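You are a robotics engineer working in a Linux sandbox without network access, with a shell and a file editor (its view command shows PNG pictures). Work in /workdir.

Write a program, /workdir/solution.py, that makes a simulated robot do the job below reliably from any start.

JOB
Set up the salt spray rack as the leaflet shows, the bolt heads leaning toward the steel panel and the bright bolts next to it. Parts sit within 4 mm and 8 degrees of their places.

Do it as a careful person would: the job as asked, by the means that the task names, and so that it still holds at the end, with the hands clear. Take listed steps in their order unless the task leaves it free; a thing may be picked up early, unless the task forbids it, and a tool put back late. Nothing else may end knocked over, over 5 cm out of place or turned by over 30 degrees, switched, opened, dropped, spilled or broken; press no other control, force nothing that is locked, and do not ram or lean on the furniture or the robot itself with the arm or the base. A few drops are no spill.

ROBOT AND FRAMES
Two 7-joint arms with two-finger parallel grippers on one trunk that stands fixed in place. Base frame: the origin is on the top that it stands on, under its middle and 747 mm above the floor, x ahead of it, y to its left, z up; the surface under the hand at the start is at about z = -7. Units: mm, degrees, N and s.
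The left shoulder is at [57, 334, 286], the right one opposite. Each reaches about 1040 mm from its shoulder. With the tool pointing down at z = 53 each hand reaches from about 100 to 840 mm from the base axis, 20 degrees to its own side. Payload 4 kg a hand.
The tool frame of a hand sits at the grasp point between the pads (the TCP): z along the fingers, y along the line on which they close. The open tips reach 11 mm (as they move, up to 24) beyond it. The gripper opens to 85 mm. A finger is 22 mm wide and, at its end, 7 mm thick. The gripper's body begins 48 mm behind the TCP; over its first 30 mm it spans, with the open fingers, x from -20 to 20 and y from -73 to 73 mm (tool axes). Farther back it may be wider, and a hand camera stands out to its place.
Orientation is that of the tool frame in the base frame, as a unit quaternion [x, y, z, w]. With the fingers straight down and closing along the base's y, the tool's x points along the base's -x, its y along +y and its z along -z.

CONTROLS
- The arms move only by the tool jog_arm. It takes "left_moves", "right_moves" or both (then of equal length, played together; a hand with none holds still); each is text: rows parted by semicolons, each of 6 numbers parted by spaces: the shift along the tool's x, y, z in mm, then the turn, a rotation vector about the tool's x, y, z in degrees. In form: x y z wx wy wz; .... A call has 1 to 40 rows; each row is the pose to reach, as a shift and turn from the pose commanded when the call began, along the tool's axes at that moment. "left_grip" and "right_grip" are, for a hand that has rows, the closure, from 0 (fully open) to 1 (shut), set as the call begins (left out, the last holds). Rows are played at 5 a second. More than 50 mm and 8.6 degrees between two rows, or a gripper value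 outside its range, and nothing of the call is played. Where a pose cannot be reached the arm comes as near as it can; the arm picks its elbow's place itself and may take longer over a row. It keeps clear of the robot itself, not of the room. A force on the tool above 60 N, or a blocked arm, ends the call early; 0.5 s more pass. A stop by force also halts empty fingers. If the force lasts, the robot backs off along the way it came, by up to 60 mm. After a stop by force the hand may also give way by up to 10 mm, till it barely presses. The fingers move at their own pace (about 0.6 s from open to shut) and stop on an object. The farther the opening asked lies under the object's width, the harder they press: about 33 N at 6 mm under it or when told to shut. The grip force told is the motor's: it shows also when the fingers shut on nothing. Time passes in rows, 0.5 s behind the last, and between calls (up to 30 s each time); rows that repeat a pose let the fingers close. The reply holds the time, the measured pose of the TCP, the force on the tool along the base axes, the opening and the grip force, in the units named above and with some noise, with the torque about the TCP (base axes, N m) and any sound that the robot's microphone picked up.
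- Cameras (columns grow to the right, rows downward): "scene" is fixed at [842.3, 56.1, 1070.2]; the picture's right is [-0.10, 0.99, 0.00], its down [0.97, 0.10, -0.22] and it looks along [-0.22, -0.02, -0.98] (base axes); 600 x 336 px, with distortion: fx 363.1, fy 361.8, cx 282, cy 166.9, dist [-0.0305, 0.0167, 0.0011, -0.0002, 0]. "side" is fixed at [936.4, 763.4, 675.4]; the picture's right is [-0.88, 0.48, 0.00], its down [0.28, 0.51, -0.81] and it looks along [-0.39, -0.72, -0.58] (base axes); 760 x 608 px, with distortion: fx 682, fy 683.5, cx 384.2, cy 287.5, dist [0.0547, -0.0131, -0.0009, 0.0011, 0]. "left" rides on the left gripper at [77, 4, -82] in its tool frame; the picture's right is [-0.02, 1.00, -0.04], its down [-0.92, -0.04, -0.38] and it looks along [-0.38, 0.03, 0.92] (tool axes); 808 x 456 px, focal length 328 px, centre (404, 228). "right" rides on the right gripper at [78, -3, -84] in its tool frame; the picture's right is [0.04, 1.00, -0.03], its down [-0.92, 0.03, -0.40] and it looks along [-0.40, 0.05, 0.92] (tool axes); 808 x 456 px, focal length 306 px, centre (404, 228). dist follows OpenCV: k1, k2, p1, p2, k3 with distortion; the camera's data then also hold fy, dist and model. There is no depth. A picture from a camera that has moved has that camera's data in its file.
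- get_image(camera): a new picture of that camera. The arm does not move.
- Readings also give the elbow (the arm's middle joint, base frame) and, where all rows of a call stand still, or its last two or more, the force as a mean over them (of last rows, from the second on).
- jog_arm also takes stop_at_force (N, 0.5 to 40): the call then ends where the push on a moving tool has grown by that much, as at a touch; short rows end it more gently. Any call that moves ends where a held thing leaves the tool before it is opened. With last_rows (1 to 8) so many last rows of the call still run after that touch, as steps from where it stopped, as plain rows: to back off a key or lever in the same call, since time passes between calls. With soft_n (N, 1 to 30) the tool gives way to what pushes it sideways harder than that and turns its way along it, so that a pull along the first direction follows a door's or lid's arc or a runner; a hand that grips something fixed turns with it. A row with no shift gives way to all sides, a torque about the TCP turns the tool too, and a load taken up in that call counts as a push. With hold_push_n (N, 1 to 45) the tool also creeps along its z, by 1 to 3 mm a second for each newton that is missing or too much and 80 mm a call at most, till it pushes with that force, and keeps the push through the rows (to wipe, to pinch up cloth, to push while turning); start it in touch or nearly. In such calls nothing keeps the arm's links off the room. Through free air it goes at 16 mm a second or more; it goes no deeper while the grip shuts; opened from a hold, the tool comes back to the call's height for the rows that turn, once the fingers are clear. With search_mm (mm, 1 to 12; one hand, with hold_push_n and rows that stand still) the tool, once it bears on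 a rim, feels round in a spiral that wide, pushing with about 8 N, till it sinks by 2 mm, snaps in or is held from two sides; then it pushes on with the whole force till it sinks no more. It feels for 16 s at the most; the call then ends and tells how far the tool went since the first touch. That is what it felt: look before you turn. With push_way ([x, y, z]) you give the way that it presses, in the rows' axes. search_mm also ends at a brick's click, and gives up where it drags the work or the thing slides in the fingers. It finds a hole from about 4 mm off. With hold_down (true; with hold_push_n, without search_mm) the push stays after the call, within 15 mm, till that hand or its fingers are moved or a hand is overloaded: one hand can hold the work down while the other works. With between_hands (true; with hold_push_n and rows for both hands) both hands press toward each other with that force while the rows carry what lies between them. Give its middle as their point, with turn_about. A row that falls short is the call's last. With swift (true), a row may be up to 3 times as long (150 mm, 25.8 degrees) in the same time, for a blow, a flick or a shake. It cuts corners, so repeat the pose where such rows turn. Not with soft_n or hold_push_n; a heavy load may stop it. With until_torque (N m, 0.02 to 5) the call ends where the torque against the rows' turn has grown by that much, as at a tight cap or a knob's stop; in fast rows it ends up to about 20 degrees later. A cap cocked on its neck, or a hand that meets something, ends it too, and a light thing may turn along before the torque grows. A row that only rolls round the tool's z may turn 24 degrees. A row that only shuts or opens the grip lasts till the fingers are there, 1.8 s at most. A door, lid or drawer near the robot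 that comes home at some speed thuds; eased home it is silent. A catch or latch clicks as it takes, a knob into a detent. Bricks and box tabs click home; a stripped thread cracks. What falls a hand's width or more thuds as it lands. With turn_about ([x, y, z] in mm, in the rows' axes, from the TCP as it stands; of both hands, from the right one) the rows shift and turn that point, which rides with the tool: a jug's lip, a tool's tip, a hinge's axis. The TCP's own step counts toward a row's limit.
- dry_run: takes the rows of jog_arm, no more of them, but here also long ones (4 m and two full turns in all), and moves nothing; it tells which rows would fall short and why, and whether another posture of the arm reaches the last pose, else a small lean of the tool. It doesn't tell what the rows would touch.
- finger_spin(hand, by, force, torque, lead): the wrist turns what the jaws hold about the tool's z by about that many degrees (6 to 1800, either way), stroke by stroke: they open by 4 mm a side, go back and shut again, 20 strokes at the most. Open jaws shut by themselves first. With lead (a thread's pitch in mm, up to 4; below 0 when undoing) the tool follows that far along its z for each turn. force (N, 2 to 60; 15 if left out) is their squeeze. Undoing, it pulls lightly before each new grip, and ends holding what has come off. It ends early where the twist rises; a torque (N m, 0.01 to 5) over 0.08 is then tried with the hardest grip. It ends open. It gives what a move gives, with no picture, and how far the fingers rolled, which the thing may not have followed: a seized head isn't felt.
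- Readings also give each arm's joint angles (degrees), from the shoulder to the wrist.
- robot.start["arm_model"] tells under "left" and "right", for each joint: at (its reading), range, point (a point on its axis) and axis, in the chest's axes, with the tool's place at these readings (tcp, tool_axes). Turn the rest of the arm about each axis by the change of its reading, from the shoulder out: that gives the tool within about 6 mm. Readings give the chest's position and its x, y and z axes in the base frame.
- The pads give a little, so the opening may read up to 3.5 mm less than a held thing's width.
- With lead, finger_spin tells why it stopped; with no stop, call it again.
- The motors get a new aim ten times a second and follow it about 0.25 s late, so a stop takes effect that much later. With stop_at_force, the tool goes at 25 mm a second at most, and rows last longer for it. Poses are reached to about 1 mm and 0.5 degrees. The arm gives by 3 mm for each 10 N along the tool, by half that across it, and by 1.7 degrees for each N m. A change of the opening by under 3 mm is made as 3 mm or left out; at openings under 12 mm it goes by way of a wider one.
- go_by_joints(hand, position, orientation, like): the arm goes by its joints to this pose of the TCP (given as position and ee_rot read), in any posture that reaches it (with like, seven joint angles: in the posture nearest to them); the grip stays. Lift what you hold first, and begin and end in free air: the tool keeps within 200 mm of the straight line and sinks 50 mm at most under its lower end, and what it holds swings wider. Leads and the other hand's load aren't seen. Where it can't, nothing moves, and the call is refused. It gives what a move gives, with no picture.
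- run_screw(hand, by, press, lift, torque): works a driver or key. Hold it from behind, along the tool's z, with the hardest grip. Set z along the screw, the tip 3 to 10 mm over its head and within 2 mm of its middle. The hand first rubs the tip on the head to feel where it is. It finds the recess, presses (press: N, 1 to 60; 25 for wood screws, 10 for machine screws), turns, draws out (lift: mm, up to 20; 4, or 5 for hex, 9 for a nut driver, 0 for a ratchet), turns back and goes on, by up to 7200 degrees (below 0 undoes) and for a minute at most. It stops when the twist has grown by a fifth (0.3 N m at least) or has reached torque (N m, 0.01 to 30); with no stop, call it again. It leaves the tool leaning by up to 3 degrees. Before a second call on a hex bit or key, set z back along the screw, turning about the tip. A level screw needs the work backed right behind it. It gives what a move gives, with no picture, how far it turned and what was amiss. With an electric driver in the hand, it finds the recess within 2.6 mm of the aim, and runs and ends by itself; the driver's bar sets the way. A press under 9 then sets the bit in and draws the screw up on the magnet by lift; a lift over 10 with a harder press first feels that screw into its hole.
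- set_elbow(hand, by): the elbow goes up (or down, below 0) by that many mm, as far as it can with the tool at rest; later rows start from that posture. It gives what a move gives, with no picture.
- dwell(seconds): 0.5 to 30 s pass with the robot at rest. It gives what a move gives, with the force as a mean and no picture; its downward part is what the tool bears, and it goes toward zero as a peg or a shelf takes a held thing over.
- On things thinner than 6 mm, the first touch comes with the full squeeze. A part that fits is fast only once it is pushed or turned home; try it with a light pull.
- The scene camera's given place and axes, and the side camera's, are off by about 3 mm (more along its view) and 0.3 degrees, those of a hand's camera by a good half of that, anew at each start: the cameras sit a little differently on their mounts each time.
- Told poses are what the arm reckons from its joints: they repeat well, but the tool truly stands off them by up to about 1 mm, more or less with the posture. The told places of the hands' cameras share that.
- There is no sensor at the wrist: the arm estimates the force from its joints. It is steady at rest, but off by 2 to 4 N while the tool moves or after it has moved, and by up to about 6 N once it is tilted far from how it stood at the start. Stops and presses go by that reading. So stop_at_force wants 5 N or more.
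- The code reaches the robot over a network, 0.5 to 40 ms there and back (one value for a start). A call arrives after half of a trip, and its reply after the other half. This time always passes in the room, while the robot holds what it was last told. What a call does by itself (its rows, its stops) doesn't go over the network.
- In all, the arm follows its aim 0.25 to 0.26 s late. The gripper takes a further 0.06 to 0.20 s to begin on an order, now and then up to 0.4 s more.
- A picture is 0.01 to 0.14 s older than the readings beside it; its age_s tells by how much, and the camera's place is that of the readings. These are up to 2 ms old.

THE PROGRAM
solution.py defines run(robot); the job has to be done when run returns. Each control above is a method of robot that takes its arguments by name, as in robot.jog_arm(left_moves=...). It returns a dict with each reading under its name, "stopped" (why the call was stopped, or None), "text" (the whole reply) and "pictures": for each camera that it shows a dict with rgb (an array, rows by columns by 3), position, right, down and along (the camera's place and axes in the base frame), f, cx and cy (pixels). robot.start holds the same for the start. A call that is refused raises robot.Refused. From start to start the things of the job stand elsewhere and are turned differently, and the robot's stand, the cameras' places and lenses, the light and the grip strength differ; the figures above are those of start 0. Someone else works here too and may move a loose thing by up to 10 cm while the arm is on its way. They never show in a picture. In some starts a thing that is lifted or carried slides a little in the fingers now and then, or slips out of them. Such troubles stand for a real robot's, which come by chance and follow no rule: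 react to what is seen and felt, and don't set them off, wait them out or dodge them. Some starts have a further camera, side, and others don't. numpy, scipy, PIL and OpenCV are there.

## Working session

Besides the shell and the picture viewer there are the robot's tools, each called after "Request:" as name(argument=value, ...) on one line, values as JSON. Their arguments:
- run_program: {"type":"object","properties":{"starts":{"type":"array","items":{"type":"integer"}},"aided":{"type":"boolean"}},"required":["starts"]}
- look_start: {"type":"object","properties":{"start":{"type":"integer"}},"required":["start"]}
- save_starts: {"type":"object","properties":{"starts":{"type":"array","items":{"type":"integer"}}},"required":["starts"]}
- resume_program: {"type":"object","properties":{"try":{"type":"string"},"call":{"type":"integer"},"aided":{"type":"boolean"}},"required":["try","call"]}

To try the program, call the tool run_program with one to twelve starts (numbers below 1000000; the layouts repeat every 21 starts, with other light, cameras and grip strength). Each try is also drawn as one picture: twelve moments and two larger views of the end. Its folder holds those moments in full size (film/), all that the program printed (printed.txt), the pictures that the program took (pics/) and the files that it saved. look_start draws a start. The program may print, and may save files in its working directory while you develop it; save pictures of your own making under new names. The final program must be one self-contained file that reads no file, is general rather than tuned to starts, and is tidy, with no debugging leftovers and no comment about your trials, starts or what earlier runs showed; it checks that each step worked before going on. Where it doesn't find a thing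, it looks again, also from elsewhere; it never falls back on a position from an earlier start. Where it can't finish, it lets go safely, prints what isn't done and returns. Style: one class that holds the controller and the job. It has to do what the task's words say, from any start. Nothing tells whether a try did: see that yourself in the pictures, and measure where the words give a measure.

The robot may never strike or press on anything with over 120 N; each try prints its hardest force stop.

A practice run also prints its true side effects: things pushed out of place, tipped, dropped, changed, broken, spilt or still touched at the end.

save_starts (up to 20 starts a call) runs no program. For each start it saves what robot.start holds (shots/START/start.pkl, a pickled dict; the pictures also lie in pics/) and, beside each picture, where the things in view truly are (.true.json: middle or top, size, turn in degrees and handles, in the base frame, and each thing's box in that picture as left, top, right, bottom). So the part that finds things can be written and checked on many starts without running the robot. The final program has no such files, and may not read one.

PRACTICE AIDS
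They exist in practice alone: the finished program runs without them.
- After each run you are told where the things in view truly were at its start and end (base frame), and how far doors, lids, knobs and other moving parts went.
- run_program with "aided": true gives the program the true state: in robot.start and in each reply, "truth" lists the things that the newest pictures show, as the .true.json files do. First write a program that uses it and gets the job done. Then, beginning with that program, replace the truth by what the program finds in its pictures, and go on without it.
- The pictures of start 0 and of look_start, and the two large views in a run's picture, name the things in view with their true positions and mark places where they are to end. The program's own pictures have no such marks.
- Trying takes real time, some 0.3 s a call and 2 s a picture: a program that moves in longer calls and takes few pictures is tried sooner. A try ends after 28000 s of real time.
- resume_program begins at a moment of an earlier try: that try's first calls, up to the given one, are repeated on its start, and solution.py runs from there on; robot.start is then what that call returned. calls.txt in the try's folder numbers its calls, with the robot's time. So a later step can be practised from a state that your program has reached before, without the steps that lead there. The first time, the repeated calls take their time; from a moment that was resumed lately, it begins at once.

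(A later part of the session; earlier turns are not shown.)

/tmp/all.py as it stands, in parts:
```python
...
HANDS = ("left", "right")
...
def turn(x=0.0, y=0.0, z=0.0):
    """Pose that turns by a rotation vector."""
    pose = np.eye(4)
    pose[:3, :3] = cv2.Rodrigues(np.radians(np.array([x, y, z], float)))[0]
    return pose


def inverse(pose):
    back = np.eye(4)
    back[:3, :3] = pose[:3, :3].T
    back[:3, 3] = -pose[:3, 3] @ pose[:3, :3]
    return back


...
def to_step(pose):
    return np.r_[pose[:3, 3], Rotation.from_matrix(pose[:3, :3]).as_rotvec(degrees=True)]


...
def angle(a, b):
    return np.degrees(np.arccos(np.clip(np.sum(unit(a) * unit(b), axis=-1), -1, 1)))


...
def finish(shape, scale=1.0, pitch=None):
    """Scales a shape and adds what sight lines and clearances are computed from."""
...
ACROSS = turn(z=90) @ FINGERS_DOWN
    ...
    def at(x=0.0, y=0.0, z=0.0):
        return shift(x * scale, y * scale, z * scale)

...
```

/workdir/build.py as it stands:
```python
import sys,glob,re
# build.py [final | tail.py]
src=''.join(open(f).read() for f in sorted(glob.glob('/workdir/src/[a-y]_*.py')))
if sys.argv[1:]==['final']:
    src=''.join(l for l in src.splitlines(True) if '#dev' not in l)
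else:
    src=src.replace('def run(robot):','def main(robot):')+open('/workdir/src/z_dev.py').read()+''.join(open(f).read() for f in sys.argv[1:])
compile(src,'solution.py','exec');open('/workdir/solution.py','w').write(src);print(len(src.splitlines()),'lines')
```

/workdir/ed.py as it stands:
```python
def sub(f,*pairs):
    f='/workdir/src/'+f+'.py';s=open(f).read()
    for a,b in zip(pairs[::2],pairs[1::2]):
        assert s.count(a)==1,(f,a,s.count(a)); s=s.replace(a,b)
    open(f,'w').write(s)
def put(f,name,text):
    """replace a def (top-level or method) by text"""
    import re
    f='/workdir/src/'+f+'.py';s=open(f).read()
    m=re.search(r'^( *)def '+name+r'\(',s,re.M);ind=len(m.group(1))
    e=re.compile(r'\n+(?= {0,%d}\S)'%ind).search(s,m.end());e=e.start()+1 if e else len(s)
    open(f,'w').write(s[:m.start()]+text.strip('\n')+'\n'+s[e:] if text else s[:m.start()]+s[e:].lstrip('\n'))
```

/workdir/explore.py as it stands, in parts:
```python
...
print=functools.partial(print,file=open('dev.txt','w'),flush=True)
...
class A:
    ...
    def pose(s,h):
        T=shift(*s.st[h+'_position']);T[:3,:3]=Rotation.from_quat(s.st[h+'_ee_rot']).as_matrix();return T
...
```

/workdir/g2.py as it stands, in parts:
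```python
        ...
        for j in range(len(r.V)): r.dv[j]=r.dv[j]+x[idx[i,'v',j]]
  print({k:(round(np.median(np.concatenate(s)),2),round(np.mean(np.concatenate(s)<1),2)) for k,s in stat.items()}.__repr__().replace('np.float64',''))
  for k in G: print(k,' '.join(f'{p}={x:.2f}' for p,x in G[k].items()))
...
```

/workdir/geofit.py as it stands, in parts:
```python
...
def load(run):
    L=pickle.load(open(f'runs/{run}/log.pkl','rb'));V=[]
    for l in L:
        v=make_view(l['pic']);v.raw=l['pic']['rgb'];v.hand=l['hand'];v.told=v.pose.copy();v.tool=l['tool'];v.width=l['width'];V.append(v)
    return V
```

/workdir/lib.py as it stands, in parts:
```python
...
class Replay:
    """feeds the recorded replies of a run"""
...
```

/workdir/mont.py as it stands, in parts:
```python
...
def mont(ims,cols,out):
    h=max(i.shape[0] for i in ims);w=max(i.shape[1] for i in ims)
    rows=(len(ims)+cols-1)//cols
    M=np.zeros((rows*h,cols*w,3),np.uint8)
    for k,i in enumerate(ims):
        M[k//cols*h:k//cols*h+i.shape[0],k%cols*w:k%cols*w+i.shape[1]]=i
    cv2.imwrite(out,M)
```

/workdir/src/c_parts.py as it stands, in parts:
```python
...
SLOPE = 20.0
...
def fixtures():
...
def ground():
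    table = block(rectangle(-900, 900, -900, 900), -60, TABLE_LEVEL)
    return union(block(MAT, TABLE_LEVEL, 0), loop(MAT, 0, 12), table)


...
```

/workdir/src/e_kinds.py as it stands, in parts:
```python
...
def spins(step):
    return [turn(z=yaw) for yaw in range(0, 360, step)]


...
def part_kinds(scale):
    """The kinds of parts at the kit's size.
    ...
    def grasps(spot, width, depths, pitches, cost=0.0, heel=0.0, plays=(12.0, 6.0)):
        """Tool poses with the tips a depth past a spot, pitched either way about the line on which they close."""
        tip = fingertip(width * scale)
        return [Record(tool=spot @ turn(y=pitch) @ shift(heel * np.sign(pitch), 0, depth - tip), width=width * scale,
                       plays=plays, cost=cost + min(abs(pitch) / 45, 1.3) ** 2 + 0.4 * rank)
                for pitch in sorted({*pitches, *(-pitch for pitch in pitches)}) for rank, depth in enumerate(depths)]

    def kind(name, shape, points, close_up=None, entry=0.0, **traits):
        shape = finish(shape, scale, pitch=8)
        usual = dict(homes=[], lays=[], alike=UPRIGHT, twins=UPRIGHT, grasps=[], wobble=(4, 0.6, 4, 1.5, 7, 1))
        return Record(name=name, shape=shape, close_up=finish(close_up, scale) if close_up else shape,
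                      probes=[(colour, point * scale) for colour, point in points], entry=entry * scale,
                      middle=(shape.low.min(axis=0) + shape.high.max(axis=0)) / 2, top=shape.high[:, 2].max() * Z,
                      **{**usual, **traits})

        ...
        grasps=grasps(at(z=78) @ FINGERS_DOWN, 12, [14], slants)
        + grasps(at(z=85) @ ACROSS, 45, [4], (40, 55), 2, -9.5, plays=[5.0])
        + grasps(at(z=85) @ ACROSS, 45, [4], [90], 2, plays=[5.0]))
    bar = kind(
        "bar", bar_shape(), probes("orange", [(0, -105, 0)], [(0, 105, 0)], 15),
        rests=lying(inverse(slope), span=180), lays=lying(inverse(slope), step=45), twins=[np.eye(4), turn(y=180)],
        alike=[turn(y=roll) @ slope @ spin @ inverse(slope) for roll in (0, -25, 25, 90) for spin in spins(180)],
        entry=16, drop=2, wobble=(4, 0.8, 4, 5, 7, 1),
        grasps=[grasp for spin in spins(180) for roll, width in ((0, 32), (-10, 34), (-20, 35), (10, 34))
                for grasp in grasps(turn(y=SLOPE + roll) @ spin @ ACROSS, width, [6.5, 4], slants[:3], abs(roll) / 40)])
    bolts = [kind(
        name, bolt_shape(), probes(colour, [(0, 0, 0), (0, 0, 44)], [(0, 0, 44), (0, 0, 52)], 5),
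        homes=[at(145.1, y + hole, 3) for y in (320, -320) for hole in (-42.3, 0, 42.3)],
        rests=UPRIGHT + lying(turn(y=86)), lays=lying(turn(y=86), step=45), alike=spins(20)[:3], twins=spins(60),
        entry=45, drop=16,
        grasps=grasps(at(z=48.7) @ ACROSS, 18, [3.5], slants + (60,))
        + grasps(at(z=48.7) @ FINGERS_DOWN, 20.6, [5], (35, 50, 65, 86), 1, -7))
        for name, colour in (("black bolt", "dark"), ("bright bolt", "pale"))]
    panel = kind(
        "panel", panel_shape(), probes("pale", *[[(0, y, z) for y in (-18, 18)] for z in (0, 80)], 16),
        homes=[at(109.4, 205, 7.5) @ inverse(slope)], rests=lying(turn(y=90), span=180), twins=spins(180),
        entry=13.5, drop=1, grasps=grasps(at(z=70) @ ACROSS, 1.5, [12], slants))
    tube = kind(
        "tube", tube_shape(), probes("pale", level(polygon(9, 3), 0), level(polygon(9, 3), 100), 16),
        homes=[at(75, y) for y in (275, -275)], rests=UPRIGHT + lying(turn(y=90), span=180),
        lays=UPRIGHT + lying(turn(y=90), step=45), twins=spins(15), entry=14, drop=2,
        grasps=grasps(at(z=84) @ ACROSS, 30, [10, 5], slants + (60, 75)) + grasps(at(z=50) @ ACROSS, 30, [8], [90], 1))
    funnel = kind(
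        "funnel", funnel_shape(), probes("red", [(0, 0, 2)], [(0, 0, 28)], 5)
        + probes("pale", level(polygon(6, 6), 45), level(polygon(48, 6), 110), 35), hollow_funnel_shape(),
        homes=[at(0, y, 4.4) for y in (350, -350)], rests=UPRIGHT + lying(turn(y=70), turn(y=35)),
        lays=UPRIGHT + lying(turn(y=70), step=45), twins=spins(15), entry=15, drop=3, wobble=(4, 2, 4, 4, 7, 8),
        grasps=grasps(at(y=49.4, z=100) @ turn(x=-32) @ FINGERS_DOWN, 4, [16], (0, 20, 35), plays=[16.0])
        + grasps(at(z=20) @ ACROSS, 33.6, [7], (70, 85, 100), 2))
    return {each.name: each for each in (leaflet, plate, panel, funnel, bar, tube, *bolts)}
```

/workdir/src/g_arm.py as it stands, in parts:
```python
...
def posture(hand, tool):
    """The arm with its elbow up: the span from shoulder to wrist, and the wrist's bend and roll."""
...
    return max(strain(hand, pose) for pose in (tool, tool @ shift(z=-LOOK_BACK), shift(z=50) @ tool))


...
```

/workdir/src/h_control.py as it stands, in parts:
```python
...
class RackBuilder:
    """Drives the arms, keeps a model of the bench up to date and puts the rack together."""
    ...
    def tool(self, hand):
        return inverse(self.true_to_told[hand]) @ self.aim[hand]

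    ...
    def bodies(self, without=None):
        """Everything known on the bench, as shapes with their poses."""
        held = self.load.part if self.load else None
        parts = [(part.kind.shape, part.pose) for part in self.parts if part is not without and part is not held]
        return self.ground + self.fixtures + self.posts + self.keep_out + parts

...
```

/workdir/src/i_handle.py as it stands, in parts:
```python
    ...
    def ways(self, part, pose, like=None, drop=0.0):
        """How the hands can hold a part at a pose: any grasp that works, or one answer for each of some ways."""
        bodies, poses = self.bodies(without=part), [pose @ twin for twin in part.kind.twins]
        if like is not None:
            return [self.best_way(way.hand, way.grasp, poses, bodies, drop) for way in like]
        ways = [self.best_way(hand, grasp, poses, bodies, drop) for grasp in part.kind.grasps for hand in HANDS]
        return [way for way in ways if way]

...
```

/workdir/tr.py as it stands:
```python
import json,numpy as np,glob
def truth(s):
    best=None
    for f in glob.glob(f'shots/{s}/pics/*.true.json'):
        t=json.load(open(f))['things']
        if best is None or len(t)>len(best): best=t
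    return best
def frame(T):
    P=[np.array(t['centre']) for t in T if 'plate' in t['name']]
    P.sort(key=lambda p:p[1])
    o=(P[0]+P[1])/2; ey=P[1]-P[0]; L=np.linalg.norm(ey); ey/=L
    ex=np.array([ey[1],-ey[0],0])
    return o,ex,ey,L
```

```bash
        for part in parts:
            takes = self.ways(part, part.pose)
            plan = self.pair(part, takes, self.ways(part, goal, takes, part.kind.drop))
            if plan:
                return part, plan
            options.append((part, takes, goal))
        for other in self.parts:
            if not other.seat and 0 < length((other.pose - parts[0].pose)[:2, 3]) < 170:
                options.append((other, self.ways(other, other.pose), None))
        for part, takes, target in options:
            plan = takes and self.plan_stopover(part, takes, target)
            if plan:
                log('  STOPOVER', part.kind.name, to_step(inverse(self.kit) @ plan.put.pose).round(), target is None)  #dev
                return part, plan
        return None, None

    # ------------------------------------------------------------ taking and setting down

    def approach(self, part, way):
        """Looks at a part from two sides on the way in and puts the open fingers round it."""
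        hand, grasp, views = way.hand, way.grasp, []
        width, above = grasp.width + way.play, part.pose @ grasp.tool @ shift(z=-LOOK_BACK)
        besides = [pose for pose in (above @ shift(y=50), above @ shift(y=-50))
                   if strain(hand, pose) < np.inf and room(hand, [pose], width, self.bodies(), 15) >= 15]
        if not self.travel(hand, max(besides, key=lambda pose: pose[2, 3], default=above), width):
            return False
        for backs in ((LOOK_BACK, LOOK_CLOSE, LOOK_CLOSE), (LOOK_CLOSE - 5,)):
            views.append(self.look(hand))
            if not self.follow(part, views):
                self.lose(part)
                return False
            if not self.play(hand, [part.pose @ grasp.tool @ shift(z=-back) for back in backs]):
                return False
        return self.move(hand, part.pose @ grasp.tool, 5, stop_at_force=TOUCH + 2)

    def pick(self, part, way):
        """Grips a part and draws it out of wherever it stands."""
        hand, grasp = way.hand, way.grasp
        part.pose = way.pose
        if not self.approach(part, way):
            self.move(hand, self.tool(hand) @ shift(z=-LOOK_CLOSE), 12)
            return False
        off = to_step(inverse(self.reading(hand)) @ self.true_to_told[hand] @ part.pose @ grasp.tool)
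        self.set_opening(hand, grasp.width - 10)
        grip = to_pose(off * (1, 0, 1, 0, 1, 0)) @ inverse(grasp.tool)
        self.load = Record(hand=hand, part=part, grip=grip, width=self.opening(hand), eyes=[hand])
        log('   gripped', grasp.width, self.opening(hand))  #dev
        if abs(self.load.width - grasp.width) > 5:
            self.release(way)
            self.lose(part)
            return False
        self.move(hand, shift(*28 * way_out(part.pose)) @ self.tool(hand), 6)
        return self.still_holding()

    def release(self, way):
        self.set_opening(way.hand, way.grasp.width + way.play)
        self.load = None
        self.move(way.hand, self.tool(way.hand) @ shift(z=-60), 12)

    def held_pose(self):
        return inverse(self.true_to_told[self.load.hand]) @ self.reading(self.load.hand) @ self.load.grip

    def still_holding(self):
        """Whether the fingers still feel the part; one that has slipped out counts as lost."""
        load = self.load
        if load and self.opening(load.hand) < max(load.width - 6.5, 0.8):
            load.part.pose = self.held_pose()
            self.lose(load.part)
            self.load = None
        return self.load is not None

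    def check_grip(self):
        """Measures how the part sits in the fingers, where it may have slid; false if it isn't seen there."""
        load, kind = self.load, self.load.part.kind
        views, others = [self.look(hand) for hand in load.eyes], self.bodies()
        tool = views[0].carrier
        pads = tool @ shift(z=fingertip(load.width) - 8)

        def fit_from(slide, slack, reaches):
            start = pads @ to_pose(slide) @ inverse(pads) @ tool @ load.grip
            return fit([(kind.close_up, start)], pads, slack, views, others, reaches)

        best = fit_from(np.zeros(6), (0.6, 0.4, 0.6, 0.5, 1, 0.5), (4, 3, 2, 2))
        first = best.match  #dev
        slides = [sign * size * row for size in (1.5, 3) for row in np.diag(kind.wobble) for sign in (1, -1)]
        for slide in [np.zeros(6)] + [slide for slide in slides if length(slide) > 5]:
            found = fit_from(slide, kind.wobble, (14, 10, 7, 5, 3, 2, 2))
            if found.match > best.match + 0.05 and found.hits.sum() > best.hits.sum():
                best = found
            if best.match > 0.62:
                break
        log('   grip', to_step(inverse(pads) @ best.pose @ inverse(tool @ load.grip) @ pads), first, best.match, best.counts)  #dev
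        if best.match > FAIR_MATCH:
            load.grip = inverse(tool) @ best.pose
        return best.match > FAIR_MATCH

    def call_watcher(self):
        """Brings the free hand's camera to see the held part from another side."""
        load = self.load
        if len(load.eyes) == 1:
            pose = self.held_pose()
            face = self.tool(load.hand)[:3, 1]
            side = face * np.sign(face[2]) + 0.3 * Z if load.part.kind.name == "panel" else Z - SIDE[load.hand] * Y
            if self.go_to_see(pose[:3, 3], hands=[OTHER[load.hand]], side=side):
                load.eyes.append(OTHER[load.hand])

    def lower(self, way, entry):
        """Carries the held part over a place and lowers it in by sight and touch; true once it is there."""
        load, hand, kind, out = self.load, way.hand, self.load.part.kind, way_out(way.pose)

        def over(height):
            return shift(*height * out) @ way.pose @ inverse(load.grip)

        def height():
            return (self.held_pose() - way.pose)[:3, 3] @ out

        def is_down():
            return height() < max(way.short + 2.5, min(kind.drop, entry / 2))

        for attempt in range(5):
            if not self.still_holding():
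                return False
            if length((self.tool(hand) - over(entry + 25))[:3, 3]) > 30:
                load.eyes = [hand]
                if not self.travel(hand, over(entry + 25)):
                    continue
            if kind.name == "panel" or attempt > 1:
                self.call_watcher()
            if not all(self.move(hand, over(entry + gap), 15, stop_at_force=20) and self.still_holding()
                       and self.check_grip() for gap in (25, 7)):
                continue
            self.move(hand, over(entry + 5))
            self.move(hand, over(way.short), max((entry + 5 - way.short) / 18, 2), stop_at_force=TOUCH)
            log('   down', height(), 'entry', entry, 'short', way.short)  #dev
            if not is_down() and attempt and entry and self.still_holding():
                push = [float(value) for value in -out @ self.tool(hand)[:3, :3]]
                self.play(hand, [self.tool(hand)] * 2, hold_push_n=10, search_mm=2 + attempt, push_way=push)
                log('   SEARCHED', height())  #dev
            if self.still_holding() and is_down():
                self.check_grip()
                off = (self.held_pose() - way.pose)[:3, 3] - height() * out
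                log('   placed', height(), length(off))  #dev
                if is_down() and length(off) < 4.5:
                    return True
            if self.still_holding():
                self.move(hand, shift(*(entry + 10 - height()) * out) @ self.tool(hand), 6)
        return False

    def set_down_anywhere(self, take):
        """Puts the held part back, or on a spare place, or at worst straight down till it touches."""
        part = self.load.part
        if self.lower(take, 20) or not self.still_holding():
            return
        plan = self.plan_stopover(part, [take])
        if not (plan and self.lower(plan.put, 20)) and self.still_holding():
            lowest = apply(self.held_pose(), part.kind.shape.corners)[:, 2].min()
            self.move(take.hand, shift(z=self.kit[2, 3] - lowest) @ self.tool(take.hand), 5, stop_at_force=TOUCH)

    def transfer(self, part, plan):
        """Moves a part as planned and looks where it has come to rest."""
        part.failures.append((plan.take.hand, plan.take.grasp))
        if not self.pick(part, plan.take):
            return
        to_seat = self.seat_at(part.kind, plan.put.pose)
        if not self.lower(plan.put, part.kind.entry if to_seat else 20) and self.still_holding():
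            self.set_down_anywhere(plan.take)
        if self.still_holding():
            part.pose = self.held_pose()
            gap = (part.pose - plan.put.pose)[:3, 3]
            if length(gap) < part.kind.drop + 5:
                part.pose = plan.put.pose
            self.release(plan.put)
            if not self.follow(part, [self.look(plan.put.hand)]) or (to_seat and not self.claim_seat(part)):
                self.lose(part)

    # ------------------------------------------------------------ the job

    def seated(self):
        return {part.seat: part for part in self.parts if part.seat}

    def undone(self):
        return [(name, place) for name in STEPS for place in STEPS[name] if (name, place) not in self.seated()]

    def open_seats(self):
        """The empty seats of the leaflet's first unfinished step."""
        undone = self.undone()
        return [seat for seat in undone if seat[0] == undone[0][0]]

    def seat_pose(self, name, place):
        """Where a part belongs; place counts along the kit's y, for bars along its x."""
        if name.endswith("bolt"):
            bar = self.seated()["bar", 1 if name == "bright bolt" else -1]
            return bar.pose @ turn(y=SLOPE) @ shift(0, 48 * place * self.scale, -38.5 * self.scale)
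        if name == "funnel":
            tube = self.seated()["tube", place]
            return placed(self.kit, apply(tube.pose, 84.8 * self.scale * Z))
        return self.on_kit({"plate": shift(0, 85 * place, 4), "bar": shift(30 * place, 0, 82.8),
                            "panel": PANEL_CLIP @ shift(z=8.5), "tube": shift(0, 126.5 * place, 4)}[name])

    def seat_at(self, kind, pose):
        """The open seat that a pose fills, with that pose turned to match the seat's."""
        for seat, twin in product(self.open_seats(), kind.twins):
            if seat[0] == kind.name:
                error = inverse(self.seat_pose(*seat)) @ pose @ twin
                if (length(apply(error, kind.top) - kind.top) < 4 and angle(error[:3, 2], Z) < 7.5
                        and angle(error[:3, 0], X) < 32):
                    return seat, pose @ twin
        return None

    def claim_seat(self, part):
        found = self.seat_at(part.kind, part.pose)
        if found: log('  SEATED', found[0], to_step(inverse(self.seat_pose(*found[0])) @ found[1]), self.robot.count)  #dev
        part.seat, part.pose = found or (None, part.pose)
        return part.seat

    def advance(self):
        """Does the next thing toward the first empty seat."""
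        name, place = self.open_seats()[0]
        loose = [part for part in self.parts if part.kind.name == name and not part.seat]
        for part in loose:
            if name == "tube" and not part.mouth_known and abs(part.pose[2, 2]) < 0.7:
                return self.find_mouth(part)
        part, plan = self.choose(loose, self.seat_pose(name, place)) if loose else (None, None)
        log('==', name, place, self.robot.count, plan and (plan.take.hand, 'costs', np.round([plan.take.grasp.cost, plan.take.cost, plan.put.cost], 2), 'short', round(plan.put.short), 'lean', [round(angle((w.pose @ w.grasp.tool)[:3, 2], -Z)) for w in (plan.take, plan.put)]))  #dev
        if plan:
            self.transfer(part, plan)
        elif self.missing(name):
            self.search_bench(name)
        else:
            self.lose(loose[0])

    def work(self):
        """Fills the seats in the leaflet's order till all are filled or one keeps failing."""
        setbacks = {}
        while self.undone() and setbacks.get(self.undone()[0], 0) < MAX_SETBACKS:
            checkpoint(self)  #dev
            setbacks[self.undone()[0]] = setbacks.get(self.undone()[0], 0) + 1
            self.advance()
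            if self.last_seen:
                self.search(self.last_seen * 2)
            if not self.undone():
                self.search([self.spot(20, 0, 90)])

    def build(self):
        views = self.find_kit()
        if views:
            self.kinds, keep_out, self.keep_out = part_kinds(self.scale), self.keep_out, []
            self.find_parts(views)
            if self.missing("leaflet"):
                self.keep_out = keep_out
            self.work()
        for hand in HANDS:
            self.park(hand)
        if self.undone():
            print("Not in the rack:", ", ".join(name for name, _ in self.undone()))


def run(robot):
    RackBuilder(robot).build()
E
python3 - <<'E'
import sys; sys.path.insert(0,'/workdir')
from ed import *
open('src/g_arm.py','a').write('''

def effort(hand, tool):
    """The arm's strain at a grasp and on the way there and away."""
    if tool[2, 2] > -0.2 or strain(hand, tool) == np.inf:
        return np.inf
    return max(strain(hand, pose) for pose in (tool, tool @ shift(z=-LOOK_BACK), shift(z=50) @ tool))


def finger_room(hand, tool, width, play, bodies):
    """The clearance at a grasp, with the fingers opened by the play and shut, and on the way there and away."""
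    gap = room(hand, [tool], width + play, bodies, 8)
    if gap > 0:
        gap = min(gap, room(hand, [tool, shift(z=30) @ tool, shift(z=60) @ tool], width, bodies, 8),
                  room(hand, [tool @ shift(z=-back) for back in (20, 45, LOOK_BACK)], width + play, bodies, 8))
    return gap


def way_out(pose):
    """A standing part leaves its place along its own axis, a lying one straight up."""
    return pose[:3, 2] if pose[2, 2] > 0.9 else Z
''')
sub('g_arm','ROW_SHIFT, ROW_TURN = 42.0, 8.0\n','ROW_SHIFT, ROW_TURN = 42.0, 8.0\nLOOK_BACK, LOOK_CLOSE = 70.0, 30.0\n')
sub('h_control','LOOK_BACK, LOOK_CLOSE = 70.0, 30.0\n','')
sub('c_parts','''def robot_posts''','''def leaflet_space():
    """Where the leaflet may stand behind the kit."""
    return moved(block([(-115, -8), (-310, 262), (-380, 262), (-380, -8)], -330, 330), turn(x=90))


def robot_posts''')
sub('d_vision','''    """How well the green mat around the grey base is seen, and the kit's rough pose."""''','''    """The kit's rough pose, from the green mat around the grey base."""''','(0.0, None)','(-np.inf, None)','''@ turn(z=yaw)
    return best''','''@ turn(z=yaw)
    return best[1]''')
open('src/f_detect.py','a').write('''

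def openness(pose, scale, views):
    """How much the top of a tube at a pose shows the bright rim of an open end."""
    ratios = [0.05]
    for view in views:
        rim, inside = (sample(view.rgb, project(view, apply(pose, scale * level(polygon(radius, 48), 99.6))))
                       for radius in (14.3, 11.0))
        ratios.append(np.median(tint(rim)[:, 2] - tint(inside)[:, 2]))
    return ratios[-1]
''')
sub('z_dev','''class Tape:''','''_views = []
def logview(s, view, found):
    log('      look', view.camera[0], view.number, found.step[:3].round(1), found.hits, found.counts)
    _views.append(dict(number=view.number, camera=view.camera, pose=view.pose, carrier=view.carrier, clear=cv2.imencode('.png', view.clear)[1], grey=view.grey, kit=s.kit, scale=s.scale,
        parts=[(p.kind.name, p.pose, p.seat) for p in s.parts if not (s.load and s.load.part is p)], load=s.load and (s.load.part.kind.name, s.held_pose())))
def checkpoint(s):
    if not globals().get('REPLAY'): pickle.dump({k: v for k, v in vars(s).items() if k not in ('robot', 'state')}, open('state%d.pkl' % s.robot.count, 'wb'))
class Tape:''',"""        pickle.dump(tape.tape, open('tape.pkl', 'wb'))""","""        pickle.dump(tape.tape, open('tape.pkl', 'wb')); pickle.dump(_views, open('views.pkl', 'wb'))""")
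E
cat > t6.py <<'E'
from lib import *
import lib
for st in map(int,sys.argv[1:]):
  for flip in (0,1):
    b=RackBuilder(Replay(f'007_start{st}'));b.kit,b.scale,V,P=pickle.load(open(f'/tmp/sv{st}.pkl','rb'));b.kinds=part_kinds(b.scale);lib.log=lambda*a:0
    b.parts=[Record(kind=b.kinds[p.kind.name],pose=p.pose,seat=None,failures=[]) for p in P];b.ground=[(finish(ground(),b.scale),b.kit)];b.fixtures=[(finish(fixtures(),b.scale),b.kit)];o=[];t=time.time()
    L=[p for p in b.parts if p.kind.name=='tube' and p.pose[2,2]<.7]
    if flip:
        if not L: continue
        L[0].pose=L[0].pose@shift(*L[0].kind.top)@turn(y=180)
    while b.undone() and len(o)<22:
        s=b.undone()[0];part,p=b.choose([q for q in b.parts if q.kind.name==s[0] and not q.seat],b.seat_pose(*s))
        if not p: o.append('NONE'+str(s));break
        part.pose=p.put.pose
        o.append(f"{part.kind.name[:2]}{'' if b.claim_seat(part) else '*STOP'}:{p.take.hand[0]}{p.cost:.1f}/"+'/'.join(str(round(angle((w.pose @ w.grasp.tool)[:3, 2], -Z))) for w in (p.take,p.put)))
    print(st,*o,round(time.time()-t),flush=True)
E
python3 t6.py 0 10 13 > /tmp/a.txt & python3 t6.py 2 15 18 20; wait; cat /tmp/a.txt
```

```text
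2 pl:r0.0/0/0 pl:r0.0/0/0 ba:l0.3/9/10 ba:l0.3/9/10 bl:r1.0/15/10 bl:r1.2/17/10 bl:l2.7/45/29 br:r0.8/3/20 br:r1.0/18/10 br:r0.9/1/20 pa:l0.6/18/20 tu:r0.1/15/15 tu:r0.0/0/0 fu:l0.0/32/32 fu:r0.0/32/32 31
15 pl:l0.0/0/0 pl:l0.0/0/0 ba:l0.5/10/10 ba:r1.1/9/10 bl:l0.8/1/20 bl:l0.8/1/20 bl:l1.0/15/10 br:l0.8/4/20 br:l0.8/1/20 br:l0.8/1/20 pa:r0.9/18/20 tu:l0.0/0/0 tu:l0.0/0/0 fu:l0.0/31/32 fu:l0.0/32/32 32
18 pl:l0.1/15/15 pl:l0.0/0/0 ba:l0.3/9/10 ba:l2.0/19/25 bl:l0.8/0/20 bl:r0.8/3/20 bl*STOP:l6.6/1/0 bl:r3.4/51/48 br:r1.0/16/10 br:r1.0/15/25 br:l0.8/0/20 pa:l1.3/23/25 tu:l0.0/0/0 tu:r0.0/0/0 fu:l0.0/32/32 fu:r0.0/32/32 37
20 pl:r0.0/0/0 pl:r0.0/0/0 ba:l0.3/9/10 ba:l1.9/6/20 bl:l1.0/15/34 bl:r1.0/15/25 bl:l1.6/15/34 br:r1.0/3/20 br:r1.0/16/10 br:r1.4/27/16 pa:l0.8/24/25 tu:l0.1/15/15 tu:r0.0/0/0 fu:r0.0/54/32 fu:r0.0/32/32 28
0 pl:l0.1/0/0 pl:l0.0/0/0 ba:r0.5/0/0 ba:l0.3/9/10 bl:l0.8/0/20 bl:r1.0/1/20 bl:r0.8/0/20 br:l0.8/3/20 br:l0.8/0/20 br:r1.0/19/10 pa:l1.2/28/25 tu:l0.0/0/0 tu:r0.0/0/0 fu:l5.5/15/70 fu:l0.0/32/32 29
10 pl:l0.1/0/0 pl:l0.0/0/0 ba:l0.3/9/10 NONE('bar', 1) 4
10 pl:l0.1/0/0 pl:l0.0/0/0 ba:l0.3/9/10 NONE('bar', 1) 4
13 pl:r0.0/0/0 pl:r0.0/0/0 ba:l0.3/9/10 ba:r0.5/8/20 bl:l1.6/1/20 bl:r1.0/15/25 bl:r1.3/15/25 br:r0.8/1/20 br:l1.0/15/34 br:r1.0/15/10 pa:l0.7/21/20 tu:r0.1/0/0 NONE('tube', -1) 26
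13 pl:r0.0/0/0 pl:r0.0/0/0 ba:l0.3/9/10 ba:r0.5/8/20 bl:l1.6/1/20 bl:r1.0/15/25 bl:r1.3/15/25 br:r0.8/1/20 br:l1.0/15/34 br:r1.0/15/10 pa:l0.7/21/20 tu:r0.1/0/0 tu:r3.8/30/60 fu:l7.6/13/70 fu:r0.0/32/32 28
```

```bash
cd /workdir && python3 - <<'E'
import sys; sys.path.insert(0,'/workdir')
from ed import *
sub('e_kinds','''        grasps=[grasp for spin in spins(180) for roll, width in ((0, 32), (-10, 34), (-20, 35), (10, 34))
                for grasp in grasps(turn(y=SLOPE + roll) @ spin @ ACROSS, width, [6.5, 4], slants[:3], abs(roll) / 40)])''','''        grasps=[grasp for roll, width in ((0, 32), (10, 34), (20, 35), (-10, 34), (-20, 35), (-30, 35), (-38, 34))
                for spot in [turn(y=SLOPE + roll) @ spin @ ACROSS for spin in spins(180)]
                for grasp in grasps(spot, width, [8, 5], slants[:3], (roll / 25) ** 2)])''')
E
cat > t10.py <<'E'
from lib import *
import lib
for st in map(int,sys.argv[2:]):
    b=RackBuilder(Replay(f'007_start{st}'));b.kit,b.scale,V,P=pickle.load(open(f'/tmp/sv{st}.pkl','rb'));b.kinds=part_kinds(b.scale);lib.log=lambda*a:0
    b.parts=[Record(kind=b.kinds[p.kind.name],pose=p.pose) for p in P];b.ground=[(finish(ground(),b.scale),b.kit)];b.fixtures=[(finish(fixtures(),b.scale),b.kit)];o=[];t=time.time()
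    for part in b.parts:
        if sys.argv[1] in part.kind.name and part.pose[2,2]<.8:
            k=part.kind;print(st,k.name,part.pose[:3,3],to_step(inverse(b.kit)@part.pose)[:3],'axis',part.pose[:3,2])
            print([(w.hand[0],round(angle(w.grasp.tool[:3,2],-Z)),round(w.cost,1)) for w in b.ways(part,part.pose)])
E
python3 t10.py tube 10 13 | sed 's/np.float64//g; s/[()]//g'; python3 t10.py funnel 0 13 20| sed 's/np.float64//g; s/[()]//g'; python3 t6.py 10; python3 -c "
import cv2;from mont import mont
mont([cv2.resize(cv2.imread(f'shots/{s}/pics/000_scene.png')[:,100:480],None,fx=2,fy=2,interpolation=cv2.INTER_CUBIC) for s in (10,13)],2,'v/a.png')"
```

```text
10 tube [225.43 377.65  11.37] [-188.59  315.28    4.81] axis [1.   0.03 0.02]
['r', 90, 1.0, 'r', 90, 1.0]
13 tube [288.54 337.53   1.62] [162.75 411.46   3.64] axis [-0.73  0.68 -0.  ]
[]
0 funnel [404.43 412.47   2.68] [-79.35 335.53   2.99] axis [-0.83 -0.43  0.34]
['l', 100, 0.9, 'l', 85, 0.7, 'l', 70, 1.3, 'l', 70, 1.7]
13 funnel [135.61 137.09   1.25] [-87.07 377.54   3.03] axis [-0.08 -0.94  0.34]
['r', 100, 0.9, 'r', 85, 0.7, 'l', 70, 3.4, 'r', 70, 0.5, 'l', 70, 3.4, 'r', 70, 2.6]
20 funnel [149.17 215.68  13.47] [-32.3  376.05  11.84] axis [-0.96  0.05  0.26]
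['r', 37, 0.8, 'l', 32, 0.7, 'r', 32, 0.0, 'l', 37, 0.3, 'r', 37, 0.1, 'r', 100, 0.1, 'r', 85, 0.0, 'r', 85, 0.8, 'l', 100, 2.2, 'r', 100, 0.7]
10 pl:l0.1/0/0 pl:l0.0/0/0 ba:l0.3/9/10 NONE('bar', 1) 5
10 pl:l0.1/0/0 pl:l0.0/0/0 ba:l0.3/9/10 NONE('bar', 1) 4
```

View /workdir/v/a.png

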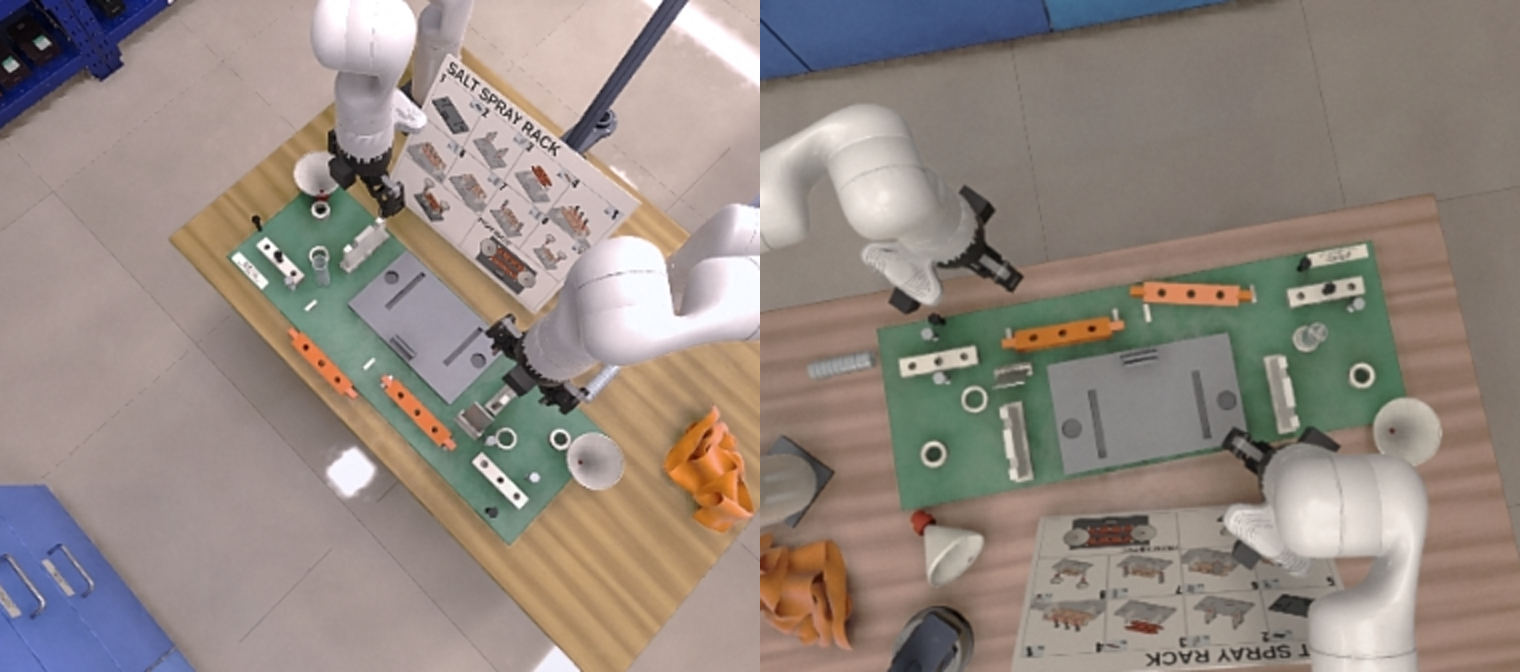

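```bash
cd /workdir && python3 - <<'E'
import sys; sys.path.insert(0,'/workdir')
from ed import *
sub('e_kinds',''' + grasps(at(z=50) @ ACROSS, 30, [8], [90], 1))''','''
        + grasps(at(z=50) @ ACROSS, 30, [8, 4], (75, 90, 105, 120), 1))''')
E
cat > t12.py <<'E'
from lib import *
import lib
st=10
b=RackBuilder(Replay(f'007_start{st}'));b.kit,b.scale,V,P=pickle.load(open(f'/tmp/sv{st}.pkl','rb'));b.kinds=part_kinds(b.scale);lib.log=lambda*a:0
b.parts=[Record(kind=b.kinds[p.kind.name],pose=p.pose) for p in P];b.ground=[(finish(ground(),b.scale),b.kit)];b.fixtures=[(finish(fixtures(),b.scale),b.kit)]
part=min([p for p in b.parts if p.kind.name=='bar'],key=lambda p:p.pose[2,3]);print(part.pose[:3,3],to_step(inverse(b.kit)@part.pose),b.scale)
for i,g in enumerate(part.kind.grasps):
  for tw in part.kind.twins:
    T=part.pose@tw@g.tool
    for h in HANDS:
        if T[2,2]<0 and i%20<10 and i%2 and posture(h,T).span<728: print(i//20,h[0],round(posture(h,T).span),round(posture(h,T).bend),round(effort(h,T),1),round(finger_room(h,T,g.width,6,b.bodies(part)),1),end=' | ')
print([t for f in glob.glob('shots/*/pics/*.true.json') for t in json.load(open(f))['things'] if 'cloth' in t['name']][:2])
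E
python3 t12.py
```

```text
[654.96  -8.27   8.99] [222.1  -90.63   3.29   0.11  -3.87   0.05] 0.9509802580682037
0 r 705 82 0.7 -5.2 | 0 l 692 75 0.4 -5.2 | 3 r 657 64 0.0 -3.6 | 3 r 682 70 0.2 -1.8 | 3 l 721 86 inf -0.0 | 3 r 715 84 inf -0.0 | 3 l 680 67 0.1 -1.7 | 3 l 646 58 0.0 -3.7 | 4 r 609 47 0.0 -3.2 | 4 l 723 88 inf -3.8 | 4 r 630 50 0.0 -3.8 | 4 l 673 64 0.1 -2.9 | 4 r 663 61 0.0 -2.9 | 4 l 630 48 0.0 -3.3 | 4 r 705 80 0.8 -3.3 | 4 l 599 42 0.0 -3.6 | 5 r 561 33 0.1 -4.6 | 5 l 682 69 0.2 -3.3 | 5 r 579 31 0.2 -3.3 | 5 l 626 46 0.0 -3.2 | 5 r 613 43 0.1 -3.2 | 5 l 582 30 0.2 -3.5 | 5 r 660 62 0.3 -3.5 | 5 l 554 28 0.3 -4.6 | 5 r 714 85 inf -4.6 | 6 l 716 86 inf -7.6 | 6 r 525 25 0.5 -7.6 | 6 l 650 58 0.0 -5.6 | 6 r 539 16 inf -5.6 | 6 l 591 35 0.1 -3.7 | 6 r 574 30 0.6 -3.7 | 6 l 545 15 inf -5.6 | 6 r 625 51 0.7 -5.6 | 6 l 519 19 1.5 -7.6 | 6 r 685 75 1.0 -7.6 | [{'name': 'orange cloth', 'centre': [324.0, 649.0, 11.0], 'corners': [[228.0, 572.0, 14.0], [389.0, 592.0, 8.0], [397.0, 736.0, -6.0], [293.0, 703.0, -4.0]], 'top_z': 54.0, 'own_corners': [[228.0, 572.0, 14.0], [277.0, 661.0, -3.0], [417.0, 678.0, -6.0], [293.0, 609.0, 35.0]], 'lies_open': 0.23, 'box': [328, 146, 418, 191]}, {'name': 'orange cloth', 'centre': [324.0, 649.0, 11.0], 'corners': [[228.0, 572.0, 14.0], [389.0, 592.0, 8.0], [397.0, 736.0, -6.0], [293.0, 703.0, -4.0]], 'top_z': 54.0, 'own_corners': [[228.0, 572.0, 14.0], [277.0, 661.0, -3.0], [417.0, 678.0, -6.0], [293.0, 609.0, 35.0]], 'lies_open': 0.23, 'box': [422, 96, 475, 155]}]
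```

```bash
cd /workdir && sed -i 's/grasps(spot, width, \[8, 5\], slants/grasps(spot, width, [8, 5, 2], slants/' src/e_kinds.py && (python3 t6.py 10 & python3 t6.py 13; wait) | cut -c1-420 && python3 build.py && python3 -m pyflakes solution.py
```

```text
10 pl:l0.1/0/0 pl:l0.0/0/0 ba:l0.3/9/10 NONE('bar', 1) 7
10 pl:l0.1/0/0 pl:l0.0/0/0 ba:l0.3/9/10 NONE('bar', 1) 6
13 pl:r0.0/0/0 pl:r0.0/0/0 ba:l0.4/9/10 ba:r0.7/8/20 bl:l1.6/1/20 bl:r1.0/15/25 bl:r1.3/15/25 br:r0.8/1/20 br:l1.0/15/34 br:r1.0/15/10 pa:l0.7/21/20 tu:r0.1/0/0 tu*STOP:l5.8/30/30 tu:r1.8/45/45 fu:l7.6/13/70 fu:r0.0/32/32 48
13 pl:r0.0/0/0 pl:r0.0/0/0 ba:l0.4/9/10 ba:r0.7/8/20 bl:l1.6/1/20 bl:r1.0/15/25 bl:r1.3/15/25 br:r0.8/1/20 br:l1.0/15/34 br:r1.0/15/10 pa:l0.7/21/20 tu:r0.1/0/0 tu:r3.8/30/60 fu:l7.6/13/70 fu:r0.0/32/32 30
1599 lines
python3.13: No module named pyflakes
```

Request:
run_program(starts=[22])

```text
start 22: the program ran to its end; ended at 540 s after 339 calls; force stops 0; side effects: none; picture: runs/009_start22/film.png
truly, at the start (base frame, mm): notched side plate middle [405.0, -150.0, 46.0], turned 92.0 degrees; sloping specimen bar middle [562.0, -51.0, 18.0], turned 92.0 degrees; bright specimen bolt middle [506.0, 343.0, 27.0], turned 62.0 degrees; bright specimen bolt middle [549.0, -245.0, 29.0], turned 49.0 degrees; bright specimen bolt middle [580.0, -177.0, 27.0], turned 28.0 degrees; fog measuring tube middle [477.0, -116.0, 49.0], turned 13.0 degrees; fog funnel middle [360.0, -322.0, 52.0], turned -127.0 degrees; notched side plate middle [393.0, 255.0, 46.0], turned 92.0 degrees; sloping specimen bar middle [556.0, 166.0, 18.0], turned 92.0 degrees; black specimen bolt middle [560.0, 378.0, 27.0], turned 169.0 degrees; black specimen bolt middle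 [550.0, -285.0, 29.0], turned -162.0 degrees; black specimen bolt middle [539.0, 490.0, 19.0], turned 142.0 degrees; fog measuring tube middle [483.0, 481.0, 41.0], turned 42.0 degrees; fog funnel middle [336.0, 441.0, 52.0], turned -153.0 degrees; steel reference panel middle [488.0, 249.0, 43.0], turned 92.0 degrees; spray rack base middle [421.0, 53.0, 21.0], turned 92.0 degrees
truly, at the end (base frame, mm): notched side plate middle [405.0, -28.0, 47.0], turned 92.0 degrees; sloping specimen bar middle [375.0, 51.0, 80.0], turned 92.0 degrees; bright specimen bolt middle [427.0, 98.0, 69.0], turned 119.0 degrees; bright specimen bolt middle [430.0, 8.0, 69.0], turned 123.0 degrees; bright specimen bolt middle [428.0, 53.0, 69.0], turned 120.0 degrees; fog measuring tube middle [400.0, 172.0, 53.0], turned 169.0 degrees; fog funnel middle [407.0, -67.0, 135.0], turned -127.0 degrees; notched side plate middle [400.0, 133.0, 47.0], turned 92.0 degrees; sloping specimen bar middle [431.0, 53.0, 80.0], turned 92.0 degrees; black specimen bolt middle [371.0, 96.0, 69.0], turned -118.0 degrees; black specimen bolt middle [372.0, 51.0, 69.0], turned -59.0 degrees; black specimen bolt middle [373.0, 6.0, 69.0], turned -178.0 degrees; fog measuring tube middle [407.0, -67.0, 53.0], turned 40.0 degrees; fog funnel middle [399.0, 172.0, 135.0], turned 138.0 degrees; steel reference panel middle [477.0, 55.0, 60.0], turned 92.0 degrees; orange cloth middle [222.0, 617.0, 12.0], its own corners [[130.0, 534.0, 15.0], [173.0, 626.0, -3.0], [313.0, 652.0, -5.0], [193.0, 575.0, 36.0]], 23% lying open
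```

```bash
cd /workdir; grep -v "^      \|cand" runs/009_start22/dev.txt | cut -c1-130 | sed 's/np.float64//g' | tail -62; cat runs/009_start22/printed.txt
```

```text
   down 1.881 entry 42.442 short 1.981
   grip [ 3.12 -0.08 -3.15  0.06 -1.66 -0.01] 0.333 0.548 [26]
   placed 4.993 1.614
   follow bright bolt [ 2.24  1.21 -1.07 -0.09  0.5   0.74] 0.523 [23] [39] 1 
  SEATED ('bright bolt', -1) [ 2.28  1.04 -0.34 -0.29  0.49  0.69] 224
== panel 0 224 ('right', 'costs', array([0.  , 0.  , 1.72]), 'short', 0, 'lean', [22, 20])
   follow panel [-0.18 -0.79  0.37 -0.29  0.84  0.91] 0.652 [43] [61] 1 
   follow panel [-0.94 -1.25 -0.14 -2.04  1.47 -0.02] 0.733 [43 34] [61 39] 1 
   gripped 1.415 1.6
   grip [ 1.73 -0.41  0.13  0.66  0.65 -0.34] 0.811 0.811 [27 74]
   grip [ 0.07  0.    0.26 -0.63  0.09 -0.23] 0.821 0.821 [27 74]
   down -0.082 entry 12.733 short 0.0
   grip [ 0.01 -0.06 -0.15  0.18 -0.05 -0.11] 0.701 0.701 [23 49]
   placed -0.067 1.015
   follow panel [ 1.46 -1.32  0.23  0.42 -2.63 -1.22] 0.614 [27] [39] 1 
  SEATED ('panel', 0) [ 3.15 -1.45 -0.24 -0.1  -2.64 -1.27] 247
== tube 1 247 ('right', 'costs', array([0., 0., 0.]), 'short', 0, 'lean', [0, 0])
   follow tube [-0.53  0.2   0.06 -0.09  0.04 -0.31] 0.826 [128] [150] 1 settled
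   follow tube [-0.09 -0.16  0.14 -0.18  0.06 -0.59] 0.879 [129 139] [150 150] 1 settled
   gripped 28.295 28.1
   grip [ 0.32  0.1   0.04 -0.17 -0.22 -0.  ] 0.87 0.87 [95]
   grip [ 0.05  0.02 -0.02 -0.01  0.03 -0.  ] 0.848 0.848 [94]
   down 0.533 entry 13.204 short 0.0
   grip [-0.07 -0.01  0.02  0.02 -0.09  0.  ] 0.822 0.822 [68]
   placed 0.333 0.221
   follow tube [-0.28 -0.24 -0.07 -0.35  0.07 -0.01] 0.85 [108] [122] 1 
  SEATED ('tube', 1) [ -0.35  -0.51  -0.07  -0.35  -0.02 -30.01] 269
== tube -1 269 ('left', 'costs', array([0., 0., 0.]), 'short', 0, 'lean', [1, 0])
   follow tube [-0.13  0.49 -0.03  0.05  0.    0.16] 0.561 [87] [150] 1 settled
   follow tube [-0.16  0.01  0.1   0.01  0.07  0.01] 0.666 [ 91 112] [150 150] 1 settled
   gripped 28.295 28.1
   grip [ 0.56 -0.04 -0.48  0.59  0.23  0.  ] 0.94 0.94 [95]
   grip [ 0.21  0.05 -0.28  0.09 -0.08  0.  ] 0.91 0.91 [95]
   down 0.787 entry 13.204 short 0.0
   grip [ 0.16 -0.01 -0.16 -0.06  0.63  0.  ] 0.893 0.893 [70]
   placed 1.171 0.613
   follow tube [-0.06 -0.05  0.4  -0.31 -0.02 -0.01] 0.86 [111] [124] 1 
  SEATED ('tube', -1) [-0.05 -0.3   0.4  -0.31 -0.01 -0.  ] 291
== funnel 1 291 ('left', 'costs', array([0., 0., 0.]), 'short', 0, 'lean', [32, 32])
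   follow funnel [-0.2   0.3  -0.07 -0.03 -0.04 -0.09] 0.6 [216] [355] 1 settled
   follow funnel [ 0.01  0.   -0.16 -0.09 -0.08 -0.23] 0.638 [218 255] [354 382] 1 settled
   gripped 3.773 6.9
   grip [ 3.17  3.11 -0.65  1.4  -1.98 -2.51] 0.399 0.614 [329]
   grip [ 0.04  0.09 -0.22  0.01  0.01  0.02] 0.605 0.605 [329]
   down 0.098 entry 14.147 short 0.0
   grip [ 0.01  0.05 -0.04 -0.    0.01  0.01] 0.631 0.631 [315]
   placed -0.035 0.546
   follow funnel [ 0.27  1.   -1.13 -0.19  0.24 -0.  ] 0.646 [250] [382] 1 
  SEATED ('funnel', 1) [  0.08   0.83  -1.13  -0.24   0.19 -30.  ] 311
== funnel -1 311 ('right', 'costs', array([0., 0., 0.]), 'short', 0, 'lean', [32, 32])
   follow funnel [-0.29  0.02  0.19  0.06  0.05  0.16] 0.57 [203] [351] 1 settled
   follow funnel [ 0.01  0.07  0.27 -0.01  0.06 -0.05] 0.634 [208 255] [348 377] 1 settled
   gripped 3.773 8.5
   grip [ 0.26  3.12 -0.24  1.36 -0.19  0.55] 0.42 0.616 [326]
   grip [ 0.03  0.05 -0.1  -0.02 -0.01  0.02] 0.639 0.639 [327]
   down 0.057 entry 14.147 short 0.0
   grip [-0.03 -0.04  0.12 -0.03 -0.02 -0.01] 0.626 0.626 [313]
   placed -0.01 0.244
   follow funnel [ 0.2  -0.   -1.03 -0.15  0.08 -0.  ] 0.702 [268] [377] 1 
  SEATED ('funnel', -1) [  0.13  -0.14  -1.03  -0.17   0.04 -30.  ] 331
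  missing {}
calls 339 real 778.734 in robot 712.603
```

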